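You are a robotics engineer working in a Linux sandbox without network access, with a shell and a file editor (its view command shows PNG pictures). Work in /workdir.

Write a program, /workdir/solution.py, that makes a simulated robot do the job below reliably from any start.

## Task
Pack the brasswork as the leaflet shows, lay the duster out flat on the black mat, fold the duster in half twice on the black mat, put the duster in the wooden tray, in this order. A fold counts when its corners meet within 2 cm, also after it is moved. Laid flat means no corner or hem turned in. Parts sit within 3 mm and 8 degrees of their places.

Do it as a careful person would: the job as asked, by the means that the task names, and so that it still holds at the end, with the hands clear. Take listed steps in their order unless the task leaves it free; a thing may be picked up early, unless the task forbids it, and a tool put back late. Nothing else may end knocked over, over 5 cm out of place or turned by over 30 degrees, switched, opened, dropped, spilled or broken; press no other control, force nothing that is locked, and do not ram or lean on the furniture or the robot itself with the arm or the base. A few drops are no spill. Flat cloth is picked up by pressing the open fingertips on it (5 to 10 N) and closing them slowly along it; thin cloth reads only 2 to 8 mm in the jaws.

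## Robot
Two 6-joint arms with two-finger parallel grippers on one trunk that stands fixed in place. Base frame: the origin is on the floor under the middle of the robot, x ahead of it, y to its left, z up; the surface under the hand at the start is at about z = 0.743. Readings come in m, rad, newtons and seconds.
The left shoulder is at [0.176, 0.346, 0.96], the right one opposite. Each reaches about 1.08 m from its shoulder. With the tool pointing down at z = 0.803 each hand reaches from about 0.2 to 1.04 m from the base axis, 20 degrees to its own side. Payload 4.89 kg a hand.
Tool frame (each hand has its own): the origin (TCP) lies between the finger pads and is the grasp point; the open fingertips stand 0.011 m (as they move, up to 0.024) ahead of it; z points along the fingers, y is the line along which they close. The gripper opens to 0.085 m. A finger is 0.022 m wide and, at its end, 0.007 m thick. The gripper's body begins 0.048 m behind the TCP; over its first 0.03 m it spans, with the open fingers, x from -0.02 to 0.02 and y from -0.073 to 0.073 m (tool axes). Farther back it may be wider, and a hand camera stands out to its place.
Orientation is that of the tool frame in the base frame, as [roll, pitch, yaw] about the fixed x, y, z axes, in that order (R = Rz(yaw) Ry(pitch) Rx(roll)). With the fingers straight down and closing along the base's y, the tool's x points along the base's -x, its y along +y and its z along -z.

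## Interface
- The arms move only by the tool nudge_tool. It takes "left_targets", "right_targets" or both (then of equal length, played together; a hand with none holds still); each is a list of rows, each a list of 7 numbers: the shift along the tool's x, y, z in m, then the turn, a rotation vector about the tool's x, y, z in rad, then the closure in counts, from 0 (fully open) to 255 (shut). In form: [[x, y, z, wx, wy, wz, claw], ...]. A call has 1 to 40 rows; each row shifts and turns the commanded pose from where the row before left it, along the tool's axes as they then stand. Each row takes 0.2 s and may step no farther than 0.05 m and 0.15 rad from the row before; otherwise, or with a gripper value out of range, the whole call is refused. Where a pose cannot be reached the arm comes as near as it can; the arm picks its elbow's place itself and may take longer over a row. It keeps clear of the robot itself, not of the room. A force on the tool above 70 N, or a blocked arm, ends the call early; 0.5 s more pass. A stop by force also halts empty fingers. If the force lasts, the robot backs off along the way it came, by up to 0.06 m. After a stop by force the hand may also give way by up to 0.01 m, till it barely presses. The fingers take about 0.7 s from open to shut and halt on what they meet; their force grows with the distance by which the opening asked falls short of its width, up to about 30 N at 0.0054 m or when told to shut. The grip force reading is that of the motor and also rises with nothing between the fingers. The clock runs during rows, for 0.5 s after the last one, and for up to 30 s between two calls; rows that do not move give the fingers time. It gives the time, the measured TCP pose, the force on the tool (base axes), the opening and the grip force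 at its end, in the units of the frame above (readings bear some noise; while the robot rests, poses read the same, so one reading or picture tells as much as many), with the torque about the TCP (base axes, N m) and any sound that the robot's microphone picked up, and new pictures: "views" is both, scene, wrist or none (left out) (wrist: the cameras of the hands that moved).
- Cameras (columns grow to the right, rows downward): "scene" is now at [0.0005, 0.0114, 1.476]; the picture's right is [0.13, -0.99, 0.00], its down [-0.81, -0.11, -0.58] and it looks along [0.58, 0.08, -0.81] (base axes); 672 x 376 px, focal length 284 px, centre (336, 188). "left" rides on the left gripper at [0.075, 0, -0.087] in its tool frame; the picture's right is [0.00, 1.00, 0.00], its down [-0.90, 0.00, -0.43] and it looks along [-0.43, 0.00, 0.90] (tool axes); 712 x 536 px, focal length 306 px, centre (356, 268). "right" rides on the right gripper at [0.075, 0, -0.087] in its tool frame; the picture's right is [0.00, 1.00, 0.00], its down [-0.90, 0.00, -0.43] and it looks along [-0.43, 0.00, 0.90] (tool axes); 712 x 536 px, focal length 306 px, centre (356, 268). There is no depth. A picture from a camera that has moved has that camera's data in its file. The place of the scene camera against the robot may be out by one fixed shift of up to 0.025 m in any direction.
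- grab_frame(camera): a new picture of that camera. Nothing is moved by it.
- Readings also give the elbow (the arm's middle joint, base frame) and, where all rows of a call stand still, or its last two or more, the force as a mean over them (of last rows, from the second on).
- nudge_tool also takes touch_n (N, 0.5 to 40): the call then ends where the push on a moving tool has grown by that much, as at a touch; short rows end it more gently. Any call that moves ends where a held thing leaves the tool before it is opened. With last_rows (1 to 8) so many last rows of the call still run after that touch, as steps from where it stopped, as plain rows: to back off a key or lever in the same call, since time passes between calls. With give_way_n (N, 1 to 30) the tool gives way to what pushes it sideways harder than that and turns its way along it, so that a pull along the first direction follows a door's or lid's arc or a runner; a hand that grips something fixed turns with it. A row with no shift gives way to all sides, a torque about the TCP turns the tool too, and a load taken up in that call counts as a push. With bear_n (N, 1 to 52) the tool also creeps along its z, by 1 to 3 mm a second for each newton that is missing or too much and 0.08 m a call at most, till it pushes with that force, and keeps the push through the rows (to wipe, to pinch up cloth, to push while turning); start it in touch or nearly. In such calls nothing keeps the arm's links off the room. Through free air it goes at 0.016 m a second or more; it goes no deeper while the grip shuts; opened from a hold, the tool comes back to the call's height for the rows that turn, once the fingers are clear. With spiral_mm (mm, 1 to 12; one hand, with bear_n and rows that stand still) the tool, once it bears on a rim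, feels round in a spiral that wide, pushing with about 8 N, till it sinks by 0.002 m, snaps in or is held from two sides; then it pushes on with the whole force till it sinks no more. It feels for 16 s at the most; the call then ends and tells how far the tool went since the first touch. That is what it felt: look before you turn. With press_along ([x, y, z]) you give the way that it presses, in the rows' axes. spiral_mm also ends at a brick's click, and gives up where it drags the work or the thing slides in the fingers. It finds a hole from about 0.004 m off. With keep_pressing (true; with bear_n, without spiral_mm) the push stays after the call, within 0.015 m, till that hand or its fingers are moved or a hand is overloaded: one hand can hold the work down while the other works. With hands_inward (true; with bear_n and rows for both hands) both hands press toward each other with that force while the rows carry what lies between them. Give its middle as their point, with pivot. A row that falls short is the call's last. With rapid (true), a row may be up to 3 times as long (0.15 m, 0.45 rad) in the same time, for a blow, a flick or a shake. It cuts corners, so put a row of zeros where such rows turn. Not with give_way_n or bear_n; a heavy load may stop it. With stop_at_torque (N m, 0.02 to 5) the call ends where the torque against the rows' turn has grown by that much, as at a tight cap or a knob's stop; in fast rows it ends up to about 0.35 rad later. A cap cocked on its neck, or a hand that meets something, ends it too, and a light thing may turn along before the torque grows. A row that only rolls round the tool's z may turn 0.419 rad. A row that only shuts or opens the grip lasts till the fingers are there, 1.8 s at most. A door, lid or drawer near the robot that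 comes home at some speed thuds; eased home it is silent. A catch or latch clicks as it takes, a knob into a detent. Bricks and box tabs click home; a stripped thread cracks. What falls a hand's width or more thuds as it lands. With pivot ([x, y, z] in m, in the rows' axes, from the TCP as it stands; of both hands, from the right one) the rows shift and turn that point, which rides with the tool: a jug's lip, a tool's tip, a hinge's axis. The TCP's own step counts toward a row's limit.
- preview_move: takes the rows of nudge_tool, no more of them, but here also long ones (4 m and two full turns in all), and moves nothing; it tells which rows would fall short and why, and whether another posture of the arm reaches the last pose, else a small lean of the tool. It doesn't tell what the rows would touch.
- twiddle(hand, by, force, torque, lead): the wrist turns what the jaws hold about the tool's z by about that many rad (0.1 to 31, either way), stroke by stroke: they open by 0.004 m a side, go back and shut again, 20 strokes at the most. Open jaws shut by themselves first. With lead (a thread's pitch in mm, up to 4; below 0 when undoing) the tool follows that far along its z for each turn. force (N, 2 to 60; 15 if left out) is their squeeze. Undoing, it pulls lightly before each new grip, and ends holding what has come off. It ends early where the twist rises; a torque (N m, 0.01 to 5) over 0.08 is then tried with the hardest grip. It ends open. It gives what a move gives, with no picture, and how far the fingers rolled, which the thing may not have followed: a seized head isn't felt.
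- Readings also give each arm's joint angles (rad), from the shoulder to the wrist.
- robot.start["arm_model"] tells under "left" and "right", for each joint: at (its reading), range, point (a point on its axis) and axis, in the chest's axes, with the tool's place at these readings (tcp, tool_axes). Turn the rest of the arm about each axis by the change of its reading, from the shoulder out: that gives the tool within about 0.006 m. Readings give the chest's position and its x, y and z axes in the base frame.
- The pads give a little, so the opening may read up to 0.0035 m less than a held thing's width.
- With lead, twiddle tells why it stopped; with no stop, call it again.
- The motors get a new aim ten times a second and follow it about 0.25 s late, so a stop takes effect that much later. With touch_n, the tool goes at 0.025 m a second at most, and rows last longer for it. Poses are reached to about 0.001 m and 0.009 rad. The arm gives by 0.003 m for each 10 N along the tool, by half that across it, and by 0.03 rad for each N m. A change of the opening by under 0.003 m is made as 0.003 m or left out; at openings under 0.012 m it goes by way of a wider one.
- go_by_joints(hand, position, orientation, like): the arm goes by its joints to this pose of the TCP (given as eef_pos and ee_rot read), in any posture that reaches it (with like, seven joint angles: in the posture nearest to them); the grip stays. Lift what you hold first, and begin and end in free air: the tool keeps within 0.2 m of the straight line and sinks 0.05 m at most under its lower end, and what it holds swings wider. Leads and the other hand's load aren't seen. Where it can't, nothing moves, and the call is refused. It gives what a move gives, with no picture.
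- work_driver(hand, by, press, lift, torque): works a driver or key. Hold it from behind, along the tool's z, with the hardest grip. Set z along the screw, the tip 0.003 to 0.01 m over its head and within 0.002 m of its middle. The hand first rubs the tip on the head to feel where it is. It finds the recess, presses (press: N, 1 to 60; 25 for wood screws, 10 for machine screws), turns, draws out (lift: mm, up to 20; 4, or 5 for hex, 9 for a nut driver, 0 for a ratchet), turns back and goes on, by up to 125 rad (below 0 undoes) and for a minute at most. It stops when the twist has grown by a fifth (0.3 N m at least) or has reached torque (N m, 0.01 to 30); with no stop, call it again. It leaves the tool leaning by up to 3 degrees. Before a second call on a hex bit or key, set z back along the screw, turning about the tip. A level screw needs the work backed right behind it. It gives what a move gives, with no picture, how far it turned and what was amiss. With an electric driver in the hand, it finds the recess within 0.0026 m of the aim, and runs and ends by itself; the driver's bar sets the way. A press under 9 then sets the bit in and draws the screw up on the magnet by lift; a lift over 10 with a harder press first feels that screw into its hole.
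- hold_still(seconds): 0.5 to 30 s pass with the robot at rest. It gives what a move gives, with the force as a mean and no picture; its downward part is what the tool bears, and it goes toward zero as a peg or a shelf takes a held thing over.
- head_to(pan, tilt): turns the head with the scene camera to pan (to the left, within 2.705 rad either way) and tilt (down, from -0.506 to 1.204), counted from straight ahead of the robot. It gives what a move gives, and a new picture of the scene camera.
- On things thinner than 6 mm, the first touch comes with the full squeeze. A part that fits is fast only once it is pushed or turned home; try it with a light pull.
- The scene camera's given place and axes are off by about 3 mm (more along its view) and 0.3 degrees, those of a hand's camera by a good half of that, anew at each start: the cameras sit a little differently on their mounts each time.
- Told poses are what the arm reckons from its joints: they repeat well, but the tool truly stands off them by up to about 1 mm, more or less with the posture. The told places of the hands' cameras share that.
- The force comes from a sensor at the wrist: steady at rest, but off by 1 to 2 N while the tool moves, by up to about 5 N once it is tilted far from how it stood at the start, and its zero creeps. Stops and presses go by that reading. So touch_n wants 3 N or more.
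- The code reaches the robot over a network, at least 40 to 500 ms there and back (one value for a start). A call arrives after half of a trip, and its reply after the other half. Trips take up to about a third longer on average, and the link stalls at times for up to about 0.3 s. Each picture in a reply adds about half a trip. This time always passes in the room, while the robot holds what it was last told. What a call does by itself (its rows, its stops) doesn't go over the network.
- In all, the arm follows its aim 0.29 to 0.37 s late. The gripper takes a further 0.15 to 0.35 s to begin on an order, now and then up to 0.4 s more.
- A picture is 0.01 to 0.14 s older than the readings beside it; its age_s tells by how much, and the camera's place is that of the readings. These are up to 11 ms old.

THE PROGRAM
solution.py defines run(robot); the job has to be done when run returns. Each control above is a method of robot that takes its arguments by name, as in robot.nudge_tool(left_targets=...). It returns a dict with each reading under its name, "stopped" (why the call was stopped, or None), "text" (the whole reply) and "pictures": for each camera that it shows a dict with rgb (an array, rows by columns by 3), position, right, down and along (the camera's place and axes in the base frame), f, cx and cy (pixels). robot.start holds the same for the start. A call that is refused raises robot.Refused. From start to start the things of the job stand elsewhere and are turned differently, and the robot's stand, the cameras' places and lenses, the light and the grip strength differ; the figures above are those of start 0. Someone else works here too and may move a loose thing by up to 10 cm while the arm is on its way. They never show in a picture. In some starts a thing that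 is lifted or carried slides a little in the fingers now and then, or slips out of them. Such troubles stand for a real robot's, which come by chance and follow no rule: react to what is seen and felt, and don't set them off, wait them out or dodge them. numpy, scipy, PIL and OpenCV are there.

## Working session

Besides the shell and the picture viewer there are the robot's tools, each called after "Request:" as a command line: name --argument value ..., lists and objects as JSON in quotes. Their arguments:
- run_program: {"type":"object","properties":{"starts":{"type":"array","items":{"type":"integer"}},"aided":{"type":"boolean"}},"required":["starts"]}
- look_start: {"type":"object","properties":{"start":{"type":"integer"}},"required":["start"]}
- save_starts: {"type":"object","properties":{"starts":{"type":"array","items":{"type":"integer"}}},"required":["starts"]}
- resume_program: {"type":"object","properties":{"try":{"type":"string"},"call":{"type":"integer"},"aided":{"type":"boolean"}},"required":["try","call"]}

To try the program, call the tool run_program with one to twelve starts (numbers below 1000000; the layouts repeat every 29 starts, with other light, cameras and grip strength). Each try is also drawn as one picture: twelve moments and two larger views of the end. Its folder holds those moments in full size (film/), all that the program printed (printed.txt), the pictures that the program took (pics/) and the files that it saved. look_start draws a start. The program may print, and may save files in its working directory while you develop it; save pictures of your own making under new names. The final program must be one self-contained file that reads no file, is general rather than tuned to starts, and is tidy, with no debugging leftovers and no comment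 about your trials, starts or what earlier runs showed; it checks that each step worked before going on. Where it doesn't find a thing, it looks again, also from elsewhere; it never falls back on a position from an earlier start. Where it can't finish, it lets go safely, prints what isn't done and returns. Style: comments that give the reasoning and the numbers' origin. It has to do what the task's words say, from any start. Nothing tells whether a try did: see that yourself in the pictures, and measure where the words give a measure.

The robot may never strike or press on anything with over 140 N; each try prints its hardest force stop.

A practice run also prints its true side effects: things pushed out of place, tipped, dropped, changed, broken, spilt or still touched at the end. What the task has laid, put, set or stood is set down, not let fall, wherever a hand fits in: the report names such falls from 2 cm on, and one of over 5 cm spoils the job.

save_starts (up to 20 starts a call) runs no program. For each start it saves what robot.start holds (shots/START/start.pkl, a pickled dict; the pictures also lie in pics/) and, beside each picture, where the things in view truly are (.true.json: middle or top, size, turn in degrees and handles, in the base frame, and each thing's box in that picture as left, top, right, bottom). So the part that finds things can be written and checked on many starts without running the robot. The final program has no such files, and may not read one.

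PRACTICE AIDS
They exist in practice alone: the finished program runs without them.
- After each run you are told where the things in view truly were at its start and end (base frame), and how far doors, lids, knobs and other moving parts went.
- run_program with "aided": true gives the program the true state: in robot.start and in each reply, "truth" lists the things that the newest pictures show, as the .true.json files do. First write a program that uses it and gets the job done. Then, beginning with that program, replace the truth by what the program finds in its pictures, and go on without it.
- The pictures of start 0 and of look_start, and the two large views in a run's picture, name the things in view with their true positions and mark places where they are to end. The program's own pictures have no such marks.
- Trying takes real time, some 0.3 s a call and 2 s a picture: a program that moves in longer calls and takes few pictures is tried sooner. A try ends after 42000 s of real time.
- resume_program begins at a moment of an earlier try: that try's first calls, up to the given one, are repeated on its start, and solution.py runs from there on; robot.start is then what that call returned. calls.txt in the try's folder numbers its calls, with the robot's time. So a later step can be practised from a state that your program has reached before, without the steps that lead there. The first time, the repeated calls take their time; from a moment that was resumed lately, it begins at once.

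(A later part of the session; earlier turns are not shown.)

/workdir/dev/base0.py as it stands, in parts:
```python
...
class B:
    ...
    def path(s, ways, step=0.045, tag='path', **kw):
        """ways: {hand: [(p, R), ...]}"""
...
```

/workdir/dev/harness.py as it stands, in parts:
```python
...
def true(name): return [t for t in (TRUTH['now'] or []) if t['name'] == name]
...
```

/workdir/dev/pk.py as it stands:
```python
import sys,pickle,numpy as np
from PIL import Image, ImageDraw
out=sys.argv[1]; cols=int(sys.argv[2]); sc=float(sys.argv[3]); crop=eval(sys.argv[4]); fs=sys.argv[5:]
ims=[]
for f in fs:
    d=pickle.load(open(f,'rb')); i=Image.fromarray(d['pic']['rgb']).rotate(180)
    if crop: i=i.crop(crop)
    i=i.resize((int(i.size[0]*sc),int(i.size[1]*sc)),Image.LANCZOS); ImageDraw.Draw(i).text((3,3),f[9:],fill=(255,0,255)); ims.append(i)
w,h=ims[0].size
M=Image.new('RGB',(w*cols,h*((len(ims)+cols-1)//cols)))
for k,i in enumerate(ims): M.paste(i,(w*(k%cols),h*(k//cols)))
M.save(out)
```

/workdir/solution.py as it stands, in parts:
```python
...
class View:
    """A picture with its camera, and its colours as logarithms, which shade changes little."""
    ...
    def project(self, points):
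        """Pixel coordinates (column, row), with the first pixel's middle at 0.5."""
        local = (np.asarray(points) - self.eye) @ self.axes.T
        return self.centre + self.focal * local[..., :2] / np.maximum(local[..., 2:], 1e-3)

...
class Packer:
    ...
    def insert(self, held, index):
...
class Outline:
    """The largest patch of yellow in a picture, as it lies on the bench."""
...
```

View /workdir/dev/m.png

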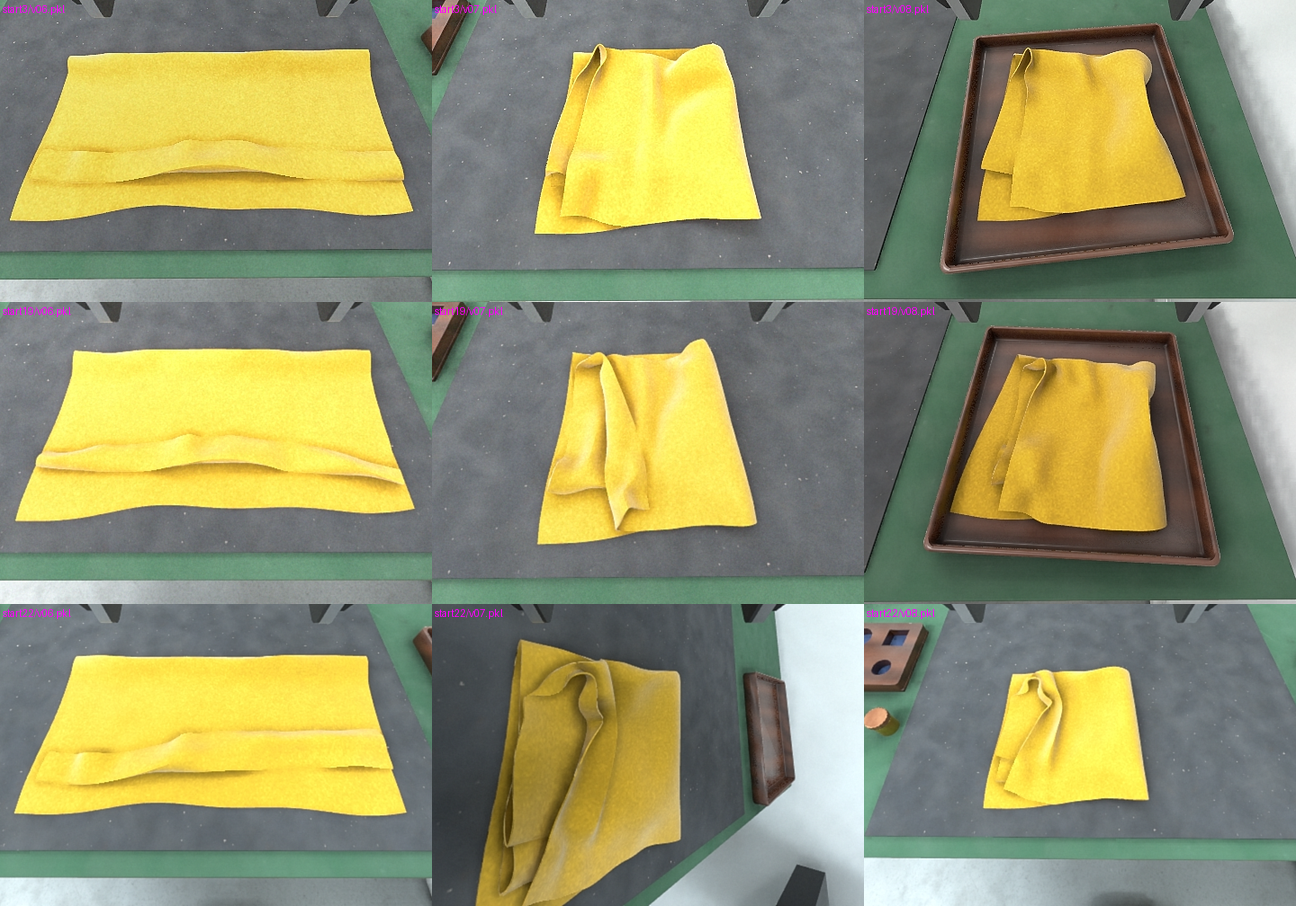

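```bash
cd /workdir && ls runs | tr '\n' ' '; echo; awk '/^def (run|main|pinch|fold)/,0' runs/008_start0/solution.py | head -90; grep -E "DUSTER|own_corners" runs/008_start0/log.txt runs/008_start0/printed.txt | cut -c1-220 | tail
```

```text
002_start1 004_start0 005_start22 006_start22 007_start4 007_start9 008_start0 008_start11 008_start19 008_start20 008_start22 008_start26 008_start28 008_start3 009_start0 010_start30 010_start31 010_start32 010_start33 010_start34 010_start35 010_start36 010_start37 010_start38 010_start39 010_start40 010_start41 011_start30 011_start31 011_start38 012_start31 012_start38 012_start40 012_start52 013_start0 014_start0 014_start11 014_start15 014_start19 014_start20 014_start22 014_start23 014_start26 014_start28 014_start3 014_start5 014_start9 015_start0 016_start0 016_start11 016_start15 016_start19 016_start20 016_start22 016_start23 016_start26 016_start28 016_start3 016_start5 016_start9 
def pinch(b, spots, gap=0.085, f=8, n=14, shift=None, pics=False, parts=1):
    """spots: {hand: (xy, rot)}; shift: {hand: xy vector travelled while closing}"""
    hs = list(spots)
    for h in hs: b.claw[h] = counts(gap)
    b.path({h: [([*spots[h][0], 0.86], spots[h][1]), ([*spots[h][0], 0.775], spots[h][1])] for h in hs}, tag='over')
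    c0 = counts(gap)
    b.grip(hs, [c0] * 10, bear_n=f)
    seq = np.linspace(c0, 255, n + 1)[1:]
    d = {h: np.zeros(3) if shift is None else spots[h][1].inv().apply([*shift[h], 0]) / n for h in hs}
    k = 0
    per = int(np.ceil(n / parts))
    while k < n:
        part = seq[k:k + per]
        lead = [[0, 0, 0, 0, 0, 0, float(seq[k - 1])]] * 3 if k else []
        b.last = b.r.nudge_tool(**{h + '_targets': lead + [[*map(float, d[h]), 0, 0, 0, float(c)] for c in part] for h in hs}, bear_n=f)
        b.show('closing', hs)
        if b.last['stopped']:
            k += max(1, int(b.last['stopped'].split('row ')[1].split()[0]) - len(lead))
        else: k += per
    for h in hs: b.claw[h] = 255
    b.corners('pinched')
    if pics:
        for h in hs: b.snap(h)
def keep(b, ways, **kw):
    """path that goes on after a stop"""
    for k in range(len(next(iter(ways.values())))):
        for _ in range(3):
            if not b.path({h: [w[k]] for h, w in ways.items()}, **kw)['stopped']: break
def lay_down(b, hs, d, hang=0.19, tilt=0.8):
    """lift the ridge and lay it down toward d"""
    p = {h: b.pose(h)[0] for h in hs}; r = {h: b.pose(h)[1] for h in hs}
    d3 = np.array([*d, 0.0]); Z = np.array([0, 0, 1.0])
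    turn = lambda a: Rot.from_rotvec(np.cross(Z, d3) * a)
    top = hang - 0.025
    keep(b, {h: [(p[h] + top * Z - 0.1 * d3, None)] for h in hs}, step=0.015, tag='lifted')
    b.corners('lifted'); b.snap('scene')
    b.path({h: [(p[h] + (top - 0.02) * Z - 0.04 * d3, r[h] * Rot.identity()), (p[h] + 0.07 * Z + 0.07 * d3, turn(tilt * 0.6) * r[h]), (p[h] + 0.012 * Z + 0.13 * d3, turn(tilt) * r[h])] for h in hs}, step=0.015, tag='laid')
    b.corners('laid')
    b.grip(hs, [counts(0.02)] * 2)
    rel(b, {h: 0.05 * d3 + 0.01 * Z for h in hs}, step=0.015)
    b.corners('released')

def run(robot):
    b = B(robot)
    var = int(round(robot.start['left_eef_pos'][0] * 1e4)) % 2
    m = lay(b)
    C = look(b, m, 'FLAT')[:, :2]
    ml, mr = (C[0] + C[3]) / 2, (C[1] + C[2]) / 2
    e = unit(ml - mr); yaw = np.arctan2(e[1], e[0]) - np.pi / 2
    print('VAR', var)
    pinch(b, {L: (ml - 0.035 * e, down(yaw - np.pi / 2)), R: (mr + 0.035 * e, down(yaw + np.pi / 2))}, parts=(1, 3)[var], pics=True)
    lay_down(b, [L, R], np.array([-e[1], e[0]]))
    C = look(b, m, 'FOLD1')
    print('MISS', C[0] - C[3], C[1] - C[2])
_run = run
def run(robot):
    import sys, traceback
    old = sys.stdout; sys.stdout = open('log.txt', 'w', buffering=1)
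    try: _run(robot)
    except Exception: traceback.print_exc(file=sys.stdout); traceback.print_exc(file=old)
    finally: sys.stdout.close(); sys.stdout = old
runs/008_start0/log.txt:DUSTER  {'centre': [0.765, -0.352, 0.742], 'top_z': 0.776, 'own_corners': [[0.629, -0.112, 0.744], [0.537, -0.466, 0.755], [0.891, -0.583, 0.737], [0.992, -0.216, 0.741]], 'lies_open': 1.0}
runs/008_start0/log.txt:DUSTER slid {'centre': [0.769, -0.118, 0.742], 'top_z': 0.755, 'own_corners': [[0.581, 0.085, 0.744], [0.58, -0.297, 0.754], [0.948, -0.312, 0.741], [0.956, 0.068, 0.741]], 'lies_open': 1.0}
runs/008_start0/log.txt:DUSTER  {'centre': [0.769, -0.118, 0.742], 'top_z': 0.755, 'own_corners': [[0.581, 0.085, 0.744], [0.58, -0.297, 0.754], [0.948, -0.312, 0.741], [0.955, 0.069, 0.741]], 'lies_open': 1.0}
runs/008_start0/log.txt:DUSTER slid {'centre': [0.542, 0.037, 0.744], 'top_z': 0.752, 'own_corners': [[0.352, 0.237, 0.744], [0.35, -0.142, 0.745], [0.722, -0.155, 0.744], [0.729, 0.223, 0.744]], 'lies_open': 1.0}
runs/008_start0/log.txt:DUSTER FLAT {'centre': [0.541, 0.037, 0.744], 'top_z': 0.752, 'own_corners': [[0.351, 0.236, 0.744], [0.35, -0.142, 0.745], [0.721, -0.155, 0.744], [0.728, 0.223, 0.744]], 'lies_open': 1.0}
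runs/008_start0/log.txt:DUSTER pinched {'centre': [0.542, 0.037, 0.746], 'top_z': 0.763, 'own_corners': [[0.387, 0.237, 0.744], [0.386, -0.145, 0.745], [0.69, -0.155, 0.744], [0.693, 0.227, 0.744]], 'lies_open': 0.85}
runs/008_start0/log.txt:DUSTER lifted {'centre': [0.64, 0.036, 0.837], 'top_z': 0.923, 'own_corners': [[0.634, 0.236, 0.754], [0.626, -0.135, 0.748], [0.65, -0.155, 0.753], [0.633, 0.217, 0.751]], 'lies_open': 0.11}
runs/008_start0/log.txt:DUSTER laid {'centre': [0.494, 0.037, 0.749], 'top_z': 0.777, 'own_corners': [[0.578, 0.236, 0.744], [0.577, -0.143, 0.744], [0.574, -0.157, 0.744], [0.581, 0.224, 0.745]], 'lies_open': 0.49}
runs/008_start0/log.txt:DUSTER released {'centre': [0.493, 0.037, 0.745], 'top_z': 0.763, 'own_corners': [[0.578, 0.236, 0.744], [0.577, -0.143, 0.744], [0.574, -0.157, 0.744], [0.581, 0.224, 0.745]], 'lies_open': 0.51}
runs/008_start0/log.txt:DUSTER FOLD1 {'centre': [0.493, 0.037, 0.745], 'top_z': 0.763, 'own_corners': [[0.578, 0.236, 0.744], [0.577, -0.143, 0.744], [0.574, -0.157, 0.744], [0.581, 0.224, 0.745]], 'lies_open': 0.51}
```

```bash
cd /workdir && for d in runs/008_*; do echo $d $(grep -E "^MISS|^VAR" $d/log.txt | tr '\n' ' '); done; echo; awk '/^def run/,0' runs/009_start0/solution.py | head -50; grep -E "DUSTER|MISS|closing" runs/009_start0/log.txt | sed "s/'centre.*'top_z'/top/" | cut -c1-220; for d in 005_start22 006_start22 013_start0; do echo == $d; grep -E "DUSTER|MISS" runs/$d/log.txt | sed "s/'centre.*'top_z'/top/" | cut -c1-200 | tail -8; done
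```

```text
runs/008_start0 VAR 0 MISS [-0.003 0.012 -0.001] [0.003 0.014 0. ]
runs/008_start11 VAR 0 MISS [-0.004 0.021 -0.002] [ 0.022 0.02 -0.004]
runs/008_start19 VAR 0 MISS [-0.01 0.029 -0.001] [-0.012 0.075 0. ]
runs/008_start20 VAR 0 MISS [-0.367 -0.046 0.021] [-0.377 -0.034 -0.001]
runs/008_start22 VAR 1 MISS [-0.009 0.034 -0.002] [0.006 0.037 0. ]
runs/008_start26 VAR 0 MISS [-0.32 -0.142 0.007] [-0.352 -0.136 0.002]
runs/008_start28 VAR 0 MISS [-0.03 0.025 0. ] [ 0.008 0.025 -0.003]
runs/008_start3 VAR 1 MISS [ 0.003 0.036 -0.002] [0.026 0.037 0. ]

def run(robot):
    b = B(robot)
    m = np.array([0.535, 0.1])
    b.snap(R); C = b.corners()[:, :2]
    # does the top layer slide alone?
    for top, bot, s in ((3, 0, -1), (2, 1, 1)):
        h = L if s < 0 else R
        a = C[top] + [-0.022, s * 0.025]
        slide(b, {h: [a, a + (C[bot] - C[top])]}, f=4, step=0.005)
        C = b.corners('fix')[:, :2]
    y = C[:, 1].mean(); x = C[:, 0].mean()
    b.path({L: [([0.4, 0.15, 0.9], down(0, 0.4))], R: [([x, -0.1, 0.9], down(0, -0.4))]})
    pinch(b, {L: (np.array([x - 0.165, y]), down(0, 0.4)), R: (np.array([x - 0.018, y]), down(0, -0.4))}, pics=True)
    rel(b, {L: [0, 0, 0.05], R: [0, 0, 0.05]}, step=0.015)
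    b.snap(L); b.snap(R); b.corners()
    rel(b, {L: [0, 0, -0.05], R: [0, 0, -0.05]}, step=0.015)
    lay_down(b, [L, R], np.array([0, -1.0]), tilt=0.6)
    look(b, m, 'FOLD2')
_run = run
def run(robot):
    import sys, traceback
    old = sys.stdout; sys.stdout = open('log.txt', 'w', buffering=1)
    try: _run(robot)
    except Exception: traceback.print_exc(file=sys.stdout); traceback.print_exc(file=old)
    finally: sys.stdout.close(); sys.stdout = old
DUSTER  {top: 0.763, 'own_corners': [[0.578, 0.236, 0.744], [0.577, -0.143, 0.744], [0.574, -0.157, 0.744], [0.581, 0.224, 0.745]], 'lies_open': 0.51}
DUSTER slid {top: 0.765, 'own_corners': [[0.578, 0.236, 0.744], [0.577, -0.143, 0.744], [0.584, -0.147, 0.746], [0.578, 0.236, 0.746]], 'lies_open': 0.5}
DUSTER fix {top: 0.764, 'own_corners': [[0.578, 0.236, 0.744], [0.577, -0.143, 0.744], [0.584, -0.147, 0.746], [0.578, 0.235, 0.746]], 'lies_open': 0.51}
DUSTER slid {top: 0.764, 'own_corners': [[0.578, 0.236, 0.744], [0.577, -0.143, 0.744], [0.577, -0.143, 0.746], [0.578, 0.235, 0.746]], 'lies_open': 0.5}
DUSTER fix {top: 0.764, 'own_corners': [[0.578, 0.236, 0.744], [0.577, -0.143, 0.744], [0.582, -0.145, 0.746], [0.578, 0.235, 0.746]], 'lies_open': 0.5}
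closing left [0.4151 0.0463 0.7711] F [1.3, -0.3, 1.5] gap 0.0063 11.5 None t 111.1
closing right [0.5584 0.0476 0.7718] F [-0.7, 3.0, 9.9] gap 0.0033 29.9 None t 111.1
DUSTER pinched {top: 0.772, 'own_corners': [[0.557, 0.231, 0.744], [0.556, -0.138, 0.744], [0.585, -0.106, 0.744], [0.584, 0.177, 0.744]], 'lies_open': 0.44}
DUSTER  {top: 0.819, 'own_corners': [[0.556, 0.223, 0.744], [0.552, -0.127, 0.744], [0.581, -0.095, 0.744], [0.582, 0.171, 0.744]], 'lies_open': 0.42}
DUSTER lifted {top: 0.934, 'own_corners': [[0.537, 0.211, 0.744], [0.51, 0.066, 0.744], [0.578, 0.12, 0.763], [0.568, 0.14, 0.763]], 'lies_open': 0.14}
DUSTER laid {top: 0.787, 'own_corners': [[0.528, 0.134, 0.744], [0.51, 0.066, 0.744], [0.583, 0.071, 0.744], [0.586, 0.071, 0.745]], 'lies_open': 0.27}
DUSTER released {top: 0.779, 'own_corners': [[0.528, 0.134, 0.744], [0.51, 0.066, 0.744], [0.583, 0.071, 0.744], [0.586, 0.071, 0.745]], 'lies_open': 0.29}
DUSTER FOLD2 {top: 0.779, 'own_corners': [[0.528, 0.134, 0.744], [0.51, 0.066, 0.744], [0.583, 0.071, 0.744], [0.586, 0.071, 0.745]], 'lies_open': 0.29}
== 005_start22
== 006_start22
== 013_start0
DUSTER start [578, 236, 744] [577, -143, 744] [574, -157, 744] [581, 224, 745] top 0.763 open 0.51
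DUSTER grasped [577, 193, 744] [570, -108, 744] [566, -108, 745] [575, 200, 753] top 0.775 open 0.44
DUSTER lifted [578, 168, 805] [570, -78, 787] [569, -86, 804] [576, 176, 816] top 0.835 open 0.4
DUSTER down [581, 212, 744] [567, -113, 744] [573, -140, 744] [596, 187, 744] top 0.776 open 0.47
DUSTER grasped [581, 212, 744] [566, -115, 744] [564, -149, 744] [596, 187, 744] top 0.777 open 0.45
DUSTER lifted [581, 212, 744] [566, -115, 744] [564, -149, 744] [596, 187, 744] top 0.826 open 0.42grep: runs/005_start22/log.txt: No such file or directory
grep: runs/006_start22/log.txt: No such file or directory
```

```bash
cd /workdir && for s in 0 5 9 23; do echo "== $s"; grep -E "DUSTER|FLAT|STOP|NOTE|Trouble|Error|SLIDE" runs/016_start$s/log.txt | sed -n '1,/^FLAT/p' | sed 's/np.float64//; s/nudge_tool//; s/STOP: stopped in//; s/the force on the tool pa.*//; s/, .press_along[^}]*//' | cut -c1-170 | head -24; done
```

```text
== 0
DUSTER  [629,-112,744] [537,-466,755] [891,-583,737] [992,-216,741] top 0.776 open 1.0
SLIDE {'l': ([0.646, -0.144], [0.436, 0.103]), 'r': ([0.955, -0.251], [0.762, 0.085])} ((0.0),) {}
DUSTER  [419,125,744] [466,-237,748] [807,-252,741] [792,125,741] top 0.782 open 0.96
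SLIDE {'l': ([0.446, 0.098], [0.364, 0.227]), 'r': ([0.722, 0.092], [0.641, 0.213])} (0.3,) {}
DUSTER  [345,246,744] [381,-132,744] [728,-137,744] [714,243,744] top 0.771 open 0.97
SLIDE {'r': ([0.396, -0.115], [0.351, -0.127])} ((0.0),) {'step': 0.01}
  #32  {'bear_n': 7} R[5] [ 0.396  -0.1157  0.7686] F[-1.7, -0.3, 5.7] gap 0.0000 t=80.4  row 5 (right hand): 
DUSTER  [341,241,744] [341,-139,744] [715,-142,744] [716,239,744] top 0.747 open 1.0
FLAT
== 5
DUSTER  [630,-171,744] [649,-521,741] [1027,-516,741] [1006,-137,741] top 0.772 open 1.0
SLIDE {'l': ([0.746, -0.165], [0.631, 0.098]), 'r': ([0.98, -0.161], [0.865, 0.089])} ((0.30000000000000004),) {}
DUSTER  [640,12,757] [631,-266,746] [911,-268,741] [892,113,741] top 0.777 open 0.81
SLIDE {'l': ([0.642, 0.076], [0.522, 0.222]), 'r': ([0.837, 0.083], [0.718, 0.223])} (0.3,) {}
DUSTER  [536,149,759] [582,-133,744] [826,-107,744] [775,252,744] top 0.776 open 0.75
SLIDE {'r': ([0.596, -0.113], [0.47, -0.13])} ((0.0),) {'step': 0.01}
DUSTER  [522,144,752] [455,-146,744] [826,-107,744] [775,252,744] top 0.773 open 0.9
SLIDE {'l': ([0.52, 0.211], [0.417, 0.212])} ((0.0),) {'step': 0.01}
DUSTER  [441,160,756] [461,-139,744] [793,-33,744] [665,299,744] top 0.769 open 0.82
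SLIDE {'l': ([0.651, 0.266], [0.755, 0.217]), 'r': ([0.763, -0.018], [0.785, -0.087])} ((0.0),) {}
  #44  {'bear_n': 7} L[8] [0.6639 0.2588 0.7694] F[0.6, 0.9, 1.9] gap 0.0000 R[8] [ 0.7631 -0.0277  0.7687] F[0.2, -0.6, 1.0] gap 0.0000 t=100.8  row 3 (left hand): 
DUSTER  [441,163,762] [461,-139,744] [791,-46,744] [673,295,744] top 0.768 open 0.82
SLIDE {'l': ([0.658, 0.263], [0.755, 0.219]), 'r': ([0.762, -0.029], [0.782, -0.091])} ((0.0),) {}
  #50  {'bear_n': 7} L[6] [0.6885 0.2491 0.7698] F[0.6, -0.3, 0.3] gap 0.0000 R[6] [ 0.7606 -0.0516  0.7684] F[-2.5, -1.2, 4.1] gap 0.0000 t=113.3  row 4 (left hand): 
DUSTER  [456,174,759] [461,-140,744] [787,-73,744] [691,288,744] top 0.769 open 0.85
SLIDE {'l': ([0.436, 0.201], [0.35, 0.196])} ((0.0),) {'step': 0.01}
DUSTER  [446,174,748] [462,-139,744] [777,-57,744] [665,297,744] top 0.767 open 0.83
SLIDE {'l': ([0.651, 0.265], [0.758, 0.224]), 'r': ([0.75, -0.039], [0.776, -0.096])} ((0.0),) {}
  #63  {'bear_n': 7} L[8] [0.6721 0.257  0.7697] F[0.2, 0.7, 1.4] gap 0.0000 R[8] [ 0.7487 -0.0517  0.7688] F[0.0, -1.0, 0.8] gap 0.0000 t=139.4  row 4 (left hand): 
DUSTER  [446,174,750] [461,-139,744] [776,-71,744] [677,292,744] top 0.768 open 0.84
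SLIDE {'l': ([0.662, 0.262], [0.759, 0.227]), 'r': ([0.75, -0.053], [0.774, -0.099])} ((0.0),) {}
  #69  {'bear_n': 7} L[6] [0.6851 0.2536 0.7694] F[-0.6, 1.2, 2.8] gap 0.0000 R[6] [ 0.7503 -0.0668  0.7687] F[-0.6, -0.3, 1.1] gap 0.0000 t=152.0  row 4 (left hand): 
DUSTER  [445,173,748] [461,-139,744] [774,-85,744] [693,281,744] top 0.768 open 0.84
SLIDE {'l': ([0.677, 0.25], [0.76, 0.225]), 'r': ([0.748, -0.065], [0.772, -0.099])} ((0.0),) {}
== 9
DUSTER  [501,-133,744] [502,-489,741] [878,-511,741] [879,-128,741] top 0.776 open 1.0
SLIDE {'l': ([0.527, -0.152], [0.385, 0.101]), 'r': ([0.857, -0.155], [0.714, 0.104])} ((0.0),) {}
DUSTER  [369,110,744] [408,-257,746] [776,-245,741] [737,133,741] top 0.77 open 0.98
SLIDE {'l': ([0.397, 0.089], [0.32, 0.231]), 'r': ([0.674, 0.091], [0.595, 0.213])} (0.3,) {}
  #24  {'bear_n': 7} L[10] [0.363  0.2265 0.7779] F[1.2, 0.6, 0.5] gap 0.0000 R[10] [0.5992 0.2138 0.7699] F[0.6, -0.2, 0.5] gap 0.0000 t=52.4  row 10 (left hand): the ar
DUSTER  [316,228,744] [336,-152,744] [708,-130,743] [665,248,744] top 0.758 open 0.97
SLIDE {'l': ([0.648, 0.226], [0.682, 0.235])} ((0.0),) {'step': 0.01}
  #31  {'bear_n': 7} L[4] [0.662  0.2309 0.7684] F[-0.8, -0.4, 5.1] gap 0.0000 t=65.6  row 4 (left hand): 
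DUSTER  [316,228,744] [336,-152,744] [708,-130,743] [667,248,744] top 0.759 open 0.97
SLIDE {'l': ([0.651, 0.227], [0.682, 0.236])} ((0.0),) {'step': 0.01}
DUSTER  [315,228,744] [336,-152,744] [708,-130,743] [671,249,744] top 0.757 open 0.98
SLIDE {'l': ([0.654, 0.228], [0.682, 0.236])} ((0.0),) {'step': 0.01}
DUSTER  [315,228,744] [336,-152,744] [708,-130,743] [672,249,744] top 0.756 open 0.98
SLIDE {'l': ([0.655, 0.228], [0.682, 0.235])} ((0.0),) {'step': 0.01}
DUSTER  [314,227,744] [336,-152,744] [708,-130,743] [677,248,744] top 0.752 open 0.99
SLIDE {'l': ([0.661, 0.227], [0.681, 0.236])} ((0.0),) {'step': 0.01}
DUSTER  [313,227,744] [337,-152,744] [709,-130,742] [685,249,744] top 0.746 open 1.0
SLIDE {'r': ([0.685, -0.115], [0.701, -0.12])} ((0.0),) {'step': 0.01}
DUSTER  [313,227,744] [340,-153,744] [716,-131,741] [685,248,744] top 0.748 open 1.0
SLIDE {'l': ([0.337, 0.204], [0.318, 0.231]), 'r': ([0.359, -0.126], [0.322, -0.1])} ((0.0),) {}
  #71  {'bear_n': 7} L[5] [0.3359 0.2028 0.7688] F[-1.0, -0.9, -0.9] gap 0.0000 R[5] [ 0.3588 -0.1266  0.7704] F[0.0, 0.8, 1.0] gap 0.0000 t=141.0  row 5 (right hand): 
DUSTER  [301,248,744] [305,-127,744] [683,-134,744] [675,247,744] top 0.748 open 1.0
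FLAT
== 23
DUSTER  [718,-172,766] [679,-540,741] [1054,-584,727] [1087,-208,741] top 0.771 open 1.0
SLIDE {'l': ([0.796, -0.21], [0.79, -0.199]), 'r': ([1.056, -0.231], [1.05, -0.22])} ((0.5),) {}
DUSTER  [716,-169,750] [678,-525,741] [1050,-578,738] [1082,-198,741] top 0.771 open 0.98
SLIDE {'l': ([0.794, -0.221], [0.783, -0.2]), 'r': ([1.051, -0.221], [1.039, -0.198])} ((0.5),) {}
DUSTER  [718,-153,744] [676,-507,741] [1048,-555,741] [1069,-174,741] top 0.772 open 0.95
SLIDE {'l': ([0.793, -0.22], [0.783, -0.2]), 'r': ([1.039, -0.198], [1.028, -0.176])} ((0.5),) {}
  #28   L[19] [ 0.7918 -0.2125  0.8422] F[1.4, -0.4, 0.7] gap 0.0000 R[19] [ 1.0372 -0.1971  0.8415] F[-1.1, 0.5, -1.1] gap 0.0000 t=58.1 NOTE: left hand out of reach, ap
DUSTER  [718,-153,744] [676,-507,741] [1048,-555,741] [1069,-174,741] top 0.772 open 0.95
SLIDE {'l': ([0.794, -0.219], [0.783, -0.2]), 'r': ([1.039, -0.197], [1.028, -0.175])} ((0.5),) {}
  #32   L[19] [ 0.7901 -0.2149  0.842 ] F[1.1, -0.6, 1.1] gap 0.0000 R[19] [ 1.0377 -0.1979  0.8405] F[-0.6, 1.0, -0.7] gap 0.0000 t=68.5 NOTE: left hand out of reach, ap
  #34   L[20] [ 0.7904 -0.2143  0.8543] F[1.7, -1.0, 0.1] gap 0.0000 R[20] [ 1.0377 -0.1977  0.8651] F[-0.1, 1.6, -0.8] gap 0.0847 t=70.9 NOTE: left hand out of reach, ap
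DUSTER  [718,-153,744] [676,-507,741] [1048,-555,741] [1069,-174,741] top 0.772 open 0.95
SLIDE {'l': ([0.794, -0.221], [0.783, -0.201]), 'r': ([1.039, -0.198], [1.029, -0.176])} ((0.5),) {}
  #40   L[19] [ 0.792  -0.2136  0.8412] F[1.4, 0.1, 0.1] gap 0.0000 R[19] [ 1.0375 -0.2006  0.8399] F[-1.3, 1.1, -0.4] gap 0.0000 t=83.3 NOTE: left hand out of reach, app
  #42   L[20] [ 0.7921 -0.2134  0.8509] F[1.0, -0.2, 0.3] gap 0.0000 R[20] [ 1.0377 -0.2004  0.847 ] F[-0.5, 1.4, -0.5] gap 0.0851 t=85.9 NOTE: left hand out of reach, ap
DUSTER  [718,-153,744] [676,-507,741] [1048,-555,741] [1069,-174,741] top 0.772 open 0.95
SLIDE {'l': ([0.793, -0.22], [0.783, -0.2]), 'r': ([1.038, -0.198], [1.028, -0.176])} ((0.5),) {}
  #48   L[19] [ 0.7916 -0.2131  0.8425] F[1.6, -0.4, 0.8] gap 0.0000 R[19] [ 1.0368 -0.2008  0.8397] F[-0.3, 0.2, -1.1] gap 0.0000 t=98.5 NOTE: left hand out of reach, ap
DUSTER  [718,-153,744] [676,-507,741] [1048,-555,741] [1069,-174,741] top 0.772 open 0.95
SLIDE {'l': ([0.794, -0.219], [0.783, -0.2]), 'r': ([1.039, -0.197], [1.028, -0.175])} ((0.5),) {}
DUSTER  [715,-153,744] [678,-498,741] [1053,-534,741] [1057,-152,741] top 0.774 open 0.93
SLIDE {'l': ([0.737, -0.154], [0.624, 0.058]), 'r': ([1.027, -0.177], [0.914, 0.05])} ((0.4),) {}
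DUSTER  [600,54,744] [644,-314,746] [1008,-292,741] [933,74,762] top 0.771 open 0.91
SLIDE {'l': ([0.624, 0.033], [0.529, 0.233]), 'r': ([0.882, 0.014], [0.783, 0.187])} (0.3,) {}
```

```bash
cd /workdir && sed -n '/#28 /,/#45 /p' runs/016_start9/log.txt | cut -c1-330 | grep -v SEE; head -c 1500 runs/016_start9/calls.txt | tail -c 600; grep -h "STOP" runs/016_start*/log.txt | sed 's/.*STOP: //' | cut -c1-110 | sed 's/row [0-9]*//' | sort | uniq -c
```

```text
  #28 nudge_tool  R[1] [ 0.5    -0.3409  1.0002] F[-0.2, 0.2, 0.1] gap 0.0000 t=59.0
SLIDE {'l': ([0.648, 0.226], [0.682, 0.235])} (np.float64(0.0),) {'step': 0.01}
  #29 nudge_tool  L[13] [0.6472 0.2269 0.7746] F[0.1, 0.0, -0.1] gap 0.0000 t=62.4
  #30 nudge_tool {'bear_n': 7, 'press_along': [0.0, 0.0, 1.0]} L[5] [0.6471 0.2267 0.7685] F[-1.6, 0.5, 8.4] gap 0.0000 t=64.2
  #31 nudge_tool {'bear_n': 7, 'press_along': [0.0, 0.0, 1.0]} L[4] [0.662  0.2309 0.7684] F[-0.8, -0.4, 5.1] gap 0.0000 t=65.6 STOP: stopped in row 4 (left hand): the force on the tool passed its limit at 88 N (the readings are from after the 
  #32 nudge_tool  L[2] [0.6616 0.2305 0.84  ] F[0.0, 0.0, 0.2] gap 0.0000 t=66.8
SLID stopped in row 4 (left hand): the force on the tool passed its limit at 88 N (the readings are from after the stop); the commanded pose is now the measured one
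  #33 nudge_tool  L[13] [0.3971 0.0471 1.171 ] F[0.9, -0.5, -0.4] gap 0.0852 R[13] [ 0.4999 -0.3409  1.0001] F[0.2, -0.2, -0.4] gap 0.0000 t=70.2
  #34 grab_frame {'camera': 'left'}
DUSTER  [316,228,744] [336,-152,744] [708,-130,743] [667,248,744] top 0.759 open 0.97
  #35 nudge_tool  R[1] [ 0.4998 -0.3409  1.0001] F[0.1, 0.1, -0.4] gap 0.0000 t=71.5
SLIDE {'l': ([0.651, 0.227], [0.682, 0.236])} (np.float64(0.0),) {'step': 0.01}
  #36 nudge_tool  L[13] [0.6498 0.2254 0.7739] F[0.0, -0.6, 0.2] gap 0.0000 t=74.9
  #37 nudge_tool {'bear_n': 7, 'press_along': [0.0, 0.0, 1.0]} L[5] [0.6495 0.2259 0.7686] F[-1.5, 0.6, 8.0] gap 0.0000 t=76.7
  #38 nudge_tool {'bear_n': 7, 'press_along': [0.0, 0.0, 1.0]} L[4] [0.6813 0.2356 0.7687] F[-0.3, -0.3, 1.6] gap 0.0000 t=78.2
  #39 nudge_tool  L[2] [0.6811 0.2356 0.8378] F[0.2, -0.4, 0.0] gap 0.0000 t=79.4
SLID None
  #40 nudge_tool  L[14] [0.397  0.048  1.1704] F[0.6, -0.3, -0.3] gap 0.0852 R[14] [ 0.4999 -0.3408  1.0002] F[0.1, -0.6, -0.4] gap 0.0000 t=83.2
  #41 grab_frame {'camera': 'left'}
DUSTER  [315,228,744] [336,-152,744] [708,-130,743] [671,249,744] top 0.757 open 0.98
  #42 nudge_tool  R[1] [ 0.4999 -0.3408  1.0002] F[-0.1, -0.3, -0.3] gap 0.0000 t=84.5
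SLIDE {'l': ([0.654, 0.228], [0.682, 0.236])} (np.float64(0.0),) {'step': 0.01}
  #43 nudge_tool  L[13] [0.6534 0.2275 0.775 ] F[0.4, -0.3, 0.5] gap 0.0000 t=87.9
  #44 nudge_tool {'bear_n': 7, 'press_along': [0.0, 0.0, 1.0]} L[5] [0.6534 0.2275 0.7684] F[-0.7, 0.2, 5.7] gap 0.0000 t=89.7
  #45 nudge_tool {'bear_n': 7, 'press_along': [0.0, 0.0, 1.0]} L[4] [0.6825 0.2359 0.7684] F[-0.5, 0.2, 1.9] gap 0.0000 t=91.2
nudge_tool
45 91.2 s nudge_tool
46 92.4 s nudge_tool
47 96.0 s nudge_tool
48 96.2 s grab_frame
49 97.4 s nudge_tool
50 100.7 s nudge_tool
51 102.5 s nudge_tool
52 103.9 s nudge_tool
53 105.1 s nudge_tool
54 108.7 s nudge_tool
55 108.8 s grab_frame
56 110.0 s nudge_tool
57 113.4 s nudge_tool
58 115.2 s nudge_tool
59 116.5 s nudge_tool
60 117.7 s nudge_tool
61 121.3 s nudge_tool
62 121.5 s grab_frame
63 124.6 s nudge_tool
64 127.4 s nudge_tool
65 129.2 s nudge_tool
66 130.4 s nudge_tool
67 131.6 s nudge_tool
68 135.2 s nudge_tool
69 135.3 s grab_frame
70 139.2 s nudge_tool
71 141.0 s nudge_tool
      2 stopped in  (left hand): the arm was blocked (arm near the other arm); the commanded pose is now the mea
      1 stopped in  (left hand): the arm was blocked; the commanded pose is now the measured one
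      2 stopped in  (left hand): the force on the tool passed its limit at 103 N (the readings are from after the
      1 stopped in  (left hand): the force on the tool passed its limit at 85 N (the readings are from after the 
      1 stopped in  (left hand): the force on the tool passed its limit at 88 N (the readings are from after the 
      1 stopped in  (left hand): the force on the tool passed its limit at 90 N (the readings are from after the 
      1 stopped in  (left hand): the force on the tool passed its limit at 95 N (the readings are from after the 
      1 stopped in  (left hand): the force on the tool passed its limit at 99 N (the readings are from after the 
      1 stopped in  (left hand): the held thing left the tool; the commanded pose is now the measured one
      1 stopped in  (right hand): the force on the tool passed its limit at 79 N (the readings are from after the
      1 stopped in  (right hand): the force on the tool passed its limit at 85 N (the readings are from after the
      1 stopped in  (right hand): the force on the tool passed its limit at 91 N (the readings are from after the
      1 stopped in  (right hand): the force on the tool passed its limit at 96 N (the readings are from after the
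      5 stopped in  (right hand): the held thing left the tool; the commanded pose is now the measured one
```

```bash
cd /workdir && python - <<'E'
import sys,pickle,glob,numpy as np
sys.path.insert(0,'.')
import solution as S
np.set_printoptions(suppress=True,precision=3,linewidth=200)
for s in (15,20,26,0):
    for f in sorted(glob.glob(f'runs/016_start{s}/v*.pkl'))[-3:]:
        d=pickle.load(open(f,'rb')); v=S.View(d['pic']); o=S.Outline(v)
        px=v.project(np.c_[o.points,np.full(len(o.points),.745)])
        print(f[9:],v.eye,o.whole,round(o.area/.38**2,2),px.min(0).round(),px.max(0).round())
E
python dev/pk.py dev/m.png 4 0.45 "None" runs/016_start15/v03.pkl runs/016_start15/v07.pkl runs/016_start20/v05.pkl runs/016_start20/v08.pkl runs/016_start26/v03.pkl runs/016_start26/v07.pkl $(ls runs/016_start0/v*.pkl | tail -1) $(ls runs/016_start5/v*.pkl | tail -1); grep -E "NOTE|STOP" runs/016_start{0,15,20,26}/log.txt | cut -c9-330 | awk 'NR%3==1' | head -12
```

```text
start15/v27.pkl [ 0.825 -0.159  0.927] False 0.2 [0. 0.] [411. 233.]
start15/v28.pkl [ 0.825 -0.159  0.927] False 0.2 [-0.  0.] [411. 233.]
start15/v29.pkl [ 0.825 -0.159  0.927] False 0.2 [0. 0.] [411. 233.]
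start20/v12.pkl [ 0.856 -0.238  0.919] False 0.21 [0. 0.] [407. 233.]
start20/v13.pkl [ 0.856 -0.238  0.919] False 0.21 [0. 0.] [407. 233.]
start20/v14.pkl [ 0.856 -0.238  0.919] False 0.21 [0. 0.] [407. 233.]
start26/v08.pkl [ 0.693 -0.197  0.931] False 0.28 [0. 0.] [404. 272.]
start26/v09.pkl [ 0.693 -0.197  0.931] False 0.28 [0. 0.] [404. 272.]
start26/v10.pkl [ 0.693 -0.197  0.931] False 0.28 [0. 0.] [404. 272.]
start0/v12.pkl [0.316 0.287 0.894] False 0.37 [182. 194.] [439. 492.]
start0/v13.pkl [0.316 0.287 0.894] False 0.37 [182. 194.] [439. 492.]
start0/v14.pkl [0.316 0.287 0.894] False 0.37 [182. 194.] [439. 492.]
_start0/log.txt:  #32 nudge_tool {'bear_n': 7, 'press_along': [0.0, 0.0, 1.0]} R[5] [ 0.396  -0.1157  0.7686] F[-1.7, -0.3, 5.7] gap 0.0000 t=80.4 STOP: stopped in row 5 (right hand): the force on the tool passed its limit at 79 N (the readings are from after the
_start0/log.txt:  #49 nudge_tool  L[20] [0.3736 0.2111 0.8279] F[-1.0, 0.3, -1.1] gap 0.0851 R[20] [ 0.3718 -0.1086  0.8648] F[-0.6, -2.0, -0.8] gap 0.0400 t=121.1 NOTE: left hand out of reach, approached as far as the arm can: row 1 (row 1: the arm would meet the robot's body; short by 0.037 m and 0.0 rad)
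_start0/log.txt:  #55 nudge_tool  L[20] [0.3736 0.211  0.8279] F[-0.8, 0.4, -1.2] gap 0.0851 R[20] [ 0.3716 -0.1085  0.8658] F[-0.6, -1.6, -0.4] gap 0.0400 t=127.0 NOTE: left hand out of reach, approached as far as the arm can: row 1 (row 1: the arm would meet the robot's body; short by 0.037 m and 0.0 rad)
_start15/log.txt:  #16 nudge_tool  L[18] [ 0.7157 -0.1419  0.8486] F[-0.5, -0.4, -1.4] gap 0.0000 R[18] [ 0.9196 -0.1278  0.8465] F[0.1, -0.7, 0.3] gap 0.0000 t=31.9 NOTE: left hand out of reach, approached as far as the arm can: row 16 (row 16: the arm would meet the other arm; short by 0.034 m and 0.035 rad)
_start15/log.txt:  #30 nudge_tool  L[18] [ 0.7188 -0.1411  0.8466] F[-1.1, 1.1, -1.0] gap 0.0000 R[18] [ 0.9188 -0.1281  0.8478] F[0.0, -0.5, -0.3] gap 0.0000 t=59.3 NOTE: left hand out of reach, approached as far as the arm can: row 16 (row 16: the arm would meet the other arm; short by 0.034 m and 0.035 rad)
_start15/log.txt:  #44 nudge_tool  L[18] [ 0.7201 -0.1418  0.8443] F[-1.0, -0.2, -0.4] gap 0.0000 R[18] [ 0.9195 -0.1287  0.8471] F[-0.2, -0.5, 0.2] gap 0.0000 t=87.0 NOTE: left hand out of reach, approached as far as the arm can: row 16 (row 16: the arm would meet the other arm; short by 0.032 m and 0.035 rad)
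_start15/log.txt:  #51 nudge_tool  L[1] [ 0.7214 -0.1412  0.8397] F[-2.1, -0.2, -0.4] gap 0.0000 R[1] [ 0.9158 -0.1278  0.8442] F[0.1, -0.1, 0.2] gap 0.0000 t=101.2 NOTE: right hand out of reach, approached as far as the arm can: row 1 (row 1: the arm would meet the other arm; short by 0.003 m and 0.0 rad)
_start15/log.txt:  #56 nudge_tool  L[19] [ 0.7211 -0.1411  0.8621] F[-1.3, -0.2, -0.4] gap 0.0000 R[19] [ 0.9156 -0.1284  0.8647] F[-0.2, 0.3, 0.1] gap 0.0847 t=105.4 NOTE: left hand out of reach, approached as far as the arm can: row 1 (row 1: the arm would meet the other arm; short by 0.003 m and 0.0 rad)
_start15/log.txt:  #68 nudge_tool  L[18] [ 0.7197 -0.1419  0.8424] F[-1.1, 0.6, -0.6] gap 0.0000 R[18] [ 0.9167 -0.1278  0.8469] F[-0.4, -0.9, 0.6] gap 0.0000 t=130.4 NOTE: left hand out of reach, approached as far as the arm can: row 16 (row 16: the arm would meet the other arm; short by 0.031 m and 0.035 rad)
_start15/log.txt:  #72 nudge_tool  L[19] [ 0.72   -0.1415  0.8598] F[-1.7, -0.3, -0.6] gap 0.0000 R[19] [ 0.9168 -0.1279  0.865 ] F[0.3, -0.7, -0.8] gap 0.0851 t=134.3 NOTE: left hand out of reach, approached as far as the arm can: row 1 (row 1: the arm would meet the other arm; short by 0.005 m and 0.0 rad)
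_start15/log.txt:  #78 nudge_tool  L[19] [ 0.72   -0.1415  0.8595] F[-1.8, -0.1, -0.6] gap 0.0000 R[19] [ 0.9168 -0.1279  0.865 ] F[0.0, 0.0, -0.9] gap 0.0851 t=138.0 NOTE: left hand out of reach, approached as far as the arm can: row 1 (row 1: the arm would meet the other arm; short by 0.006 m and 0.0 rad)
_start20/log.txt:  #28 nudge_tool  L[19] [ 0.7552 -0.1648  0.8642] F[-0.8, 0.0, -1.8] gap 0.0000 R[19] [ 0.9383 -0.2325  0.8881] F[-0.3, -0.9, -1.9] gap 0.0000 t=59.6 STOP: stopped in row 17 (left hand): the arm was blocked (arm near the other arm); the commanded pose is now the mea
```

View /workdir/dev/m.png

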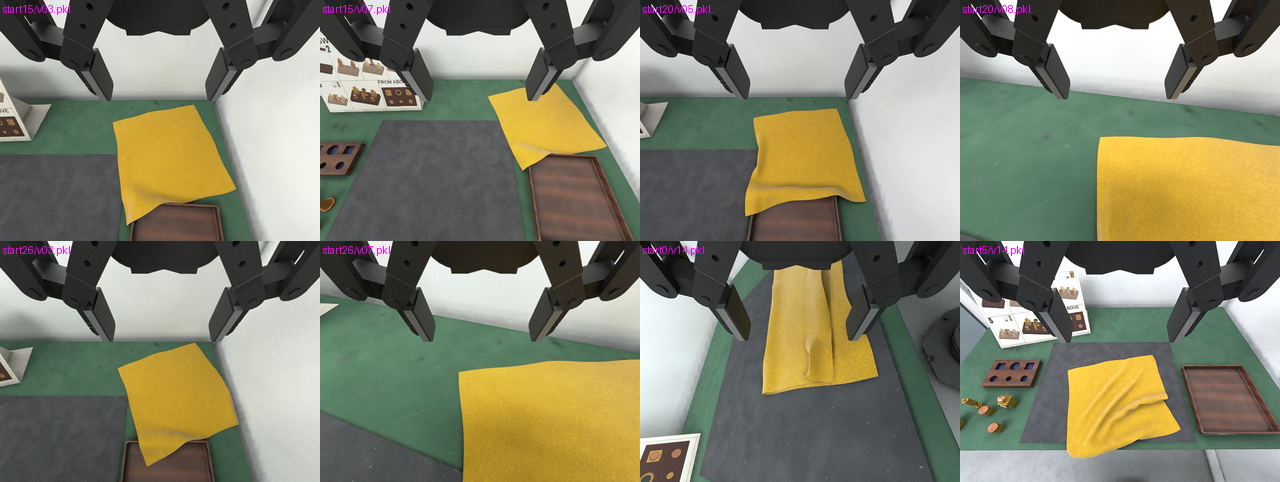

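```bash
cd /workdir && python - <<'E'
import json,glob,numpy as np
np.set_printoptions(suppress=True,precision=3,linewidth=200)
for n in range(29):
    T={}
    for f in sorted(glob.glob(f'shots/{n}/pics/*.true.json')):
        d=json.load(open(f)); d=d if isinstance(d,list) else d.get('things',d)
        for t in d: T[t['name']]=t
    m=np.array(T['black mat']['top'][:2]); C=np.array(T['duster']['own_corners'])[:,:2]-m
    tr=T.get('wooden tray') or T.get('brass tray'); tc=np.array(tr.get('centre',tr.get('top'))[:2])-m if tr else None
    L=T.get('leaflet'); s=''
    if L:
        if n==3: print(L)
        c=np.array(L['centre'][:2])-m; a=np.radians(L['yaw']); u=np.array([np.cos(a),np.sin(a)]); v=np.array([-u[1],u[0]]); sz=L['size']
        s='leaf right end %s %s'%(c+u*sz[0]/2-v*sz[1]/2,c+u*sz[0]/2+v*sz[1]/2)
    print(n,m,'tray',tc,'NL',C[0],'NR',C[1],s)
E
```

```text
0 [0.535 0.1  ] tray [-0.079 -0.432] NL [ 0.094 -0.212] NR [ 0.002 -0.566] 
1 [0.635 0.1  ] tray [-0.065 -0.439] NL [ 0.047 -0.225] NR [ 0.018 -0.586] leaf right end [0.247 0.141] [0.439 0.131]
2 [0.585 0.   ] tray [-0.067 -0.453] NL [ 0.085 -0.223] NR [ 0.018 -0.588] leaf right end [0.259 0.212] [0.452 0.218]
{'name': 'leaflet', 'centre': [0.975, 0.382, 0.873], 'size': [0.42, 0.193, 0.265], 'yaw': -90.0, 'tilt': 0, 'foot_top_z': [0.74, 1.005], 'box': [145, 52, 284, 146]}
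3 [0.635 0.   ] tray [-0.076 -0.461] NL [ 0.07  -0.227] NR [ 0.074 -0.61 ] leaf right end [0.243 0.172] [0.436 0.172]
4 [0.535 0.1  ] tray [-0.065 -0.42 ] NL [-0.002 -0.241] NR [ 0.009 -0.598] leaf right end [0.269 0.134] [0.461 0.144]
5 [0.635 0.1  ] tray [-0.065 -0.42 ] NL [-0.005 -0.271] NR [ 0.014 -0.621] 
6 [0.535 0.1  ] tray [-0.062 -0.467] NL [ 0.007 -0.259] NR [ 0.037 -0.618] leaf right end [0.246 0.158] [0.439 0.152]
7 [0.635 0.05 ] tray [-0.073 -0.452] NL [ 0.043 -0.207] NR [ 0.014 -0.581] leaf right end [0.228 0.187] [0.421 0.181]
8 [0.585 0.   ] tray [-0.078 -0.431] NL [ 0.022 -0.258] NR [ 0.088 -0.625] leaf right end [0.238 0.126] [0.431 0.122]
9 [0.485 0.1  ] tray [-0.065 -0.42 ] NL [ 0.016 -0.233] NR [ 0.017 -0.589] leaf right end [0.246 0.124] [0.437 0.147]
10 [0.585 0.   ] tray [-0.075 -0.448] NL [ 0.045 -0.224] NR [ 0.085 -0.604] leaf right end [0.235 0.143] [0.428 0.143]
11 [0.635 0.05 ] tray [-0.075 -0.438] NL [ 0.104 -0.219] NR [-0.003 -0.575] leaf right end [0.226 0.155] [0.419 0.155]
12 [0.585 0.1  ] tray [-0.076 -0.437] NL [ 0.024 -0.221] NR [ 0.005 -0.586] leaf right end [0.265 0.119] [0.456 0.153]
13 [0.635 0.05 ] tray [-0.077 -0.45 ] NL [ 0.054 -0.226] NR [ 0.036 -0.605] 
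14 [0.535 0.1  ] tray [-0.079 -0.425] NL [ 0.021 -0.221] NR [ 0.059 -0.594] leaf right end [0.28  0.217] [0.473 0.223]
15 [0.585 0.1  ] tray [-0.077 -0.443] NL [-0.006 -0.304] NR [ 0.09  -0.654] leaf right end [0.268 0.119] [0.461 0.125]
16 [0.585 0.   ] tray [-0.065 -0.42 ] NL [ 0.117 -0.192] NR [ 0.005 -0.546] leaf right end [0.251 0.139] [0.443 0.159]
17 [0.585 0.1  ] tray [-0.077 -0.437] NL [ 0.013 -0.253] NR [ 0.068 -0.615] 
18 [0.585 0.1  ] tray [-0.065 -0.42 ] NL [ 0.049 -0.257] NR [ 0.009 -0.623] leaf right end [0.255 0.089] [0.448 0.089]
19 [0.635 0.05 ] tray [-0.075 -0.466] NL [ 0.041 -0.259] NR [ 0.105 -0.636] leaf right end [0.264 0.125] [0.451 0.175]
20 [0.635 0.05 ] tray [-0.065 -0.42 ] NL [ 0.008 -0.304] NR [ 0.045 -0.671] leaf right end [0.264 0.174] [0.454 0.205]
21 [0.535 0.05 ] tray [-0.069 -0.442] NL [ 0.03  -0.219] NR [ 0.    -0.585] leaf right end [0.251 0.111] [0.444 0.098]
22 [0.585 0.1  ] tray [-0.077 -0.45 ] NL [ 0.067 -0.231] NR [ 0.081 -0.613] 
23 [0.685 0.1  ] tray [-0.065 -0.42 ] NL [ 0.033 -0.272] NR [-0.006 -0.64 ] 
24 [0.685 0.05 ] tray [-0.077 -0.448] NL [ 0.04 -0.21] NR [ 0.013 -0.581] 
25 [0.585 0.   ] tray [-0.074 -0.436] NL [ 0.011 -0.236] NR [ 0.04  -0.604] leaf right end [0.273 0.106] [0.465 0.123]
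26 [0.485 0.1  ] tray [-0.065 -0.42 ] NL [-0.004 -0.362] NR [ 0.13  -0.683] leaf right end [0.263 0.16 ] [0.45  0.207]
27 [0.635 0.1  ] tray [-0.084 -0.454] NL [ 0.002 -0.259] NR [ 0.065 -0.624] 
28 [0.585 0.05 ] tray [-0.066 -0.437] NL [ 0.123 -0.217] NR [-0.002 -0.566] leaf right end [0.254 0.147] [0.446 0.157]
```

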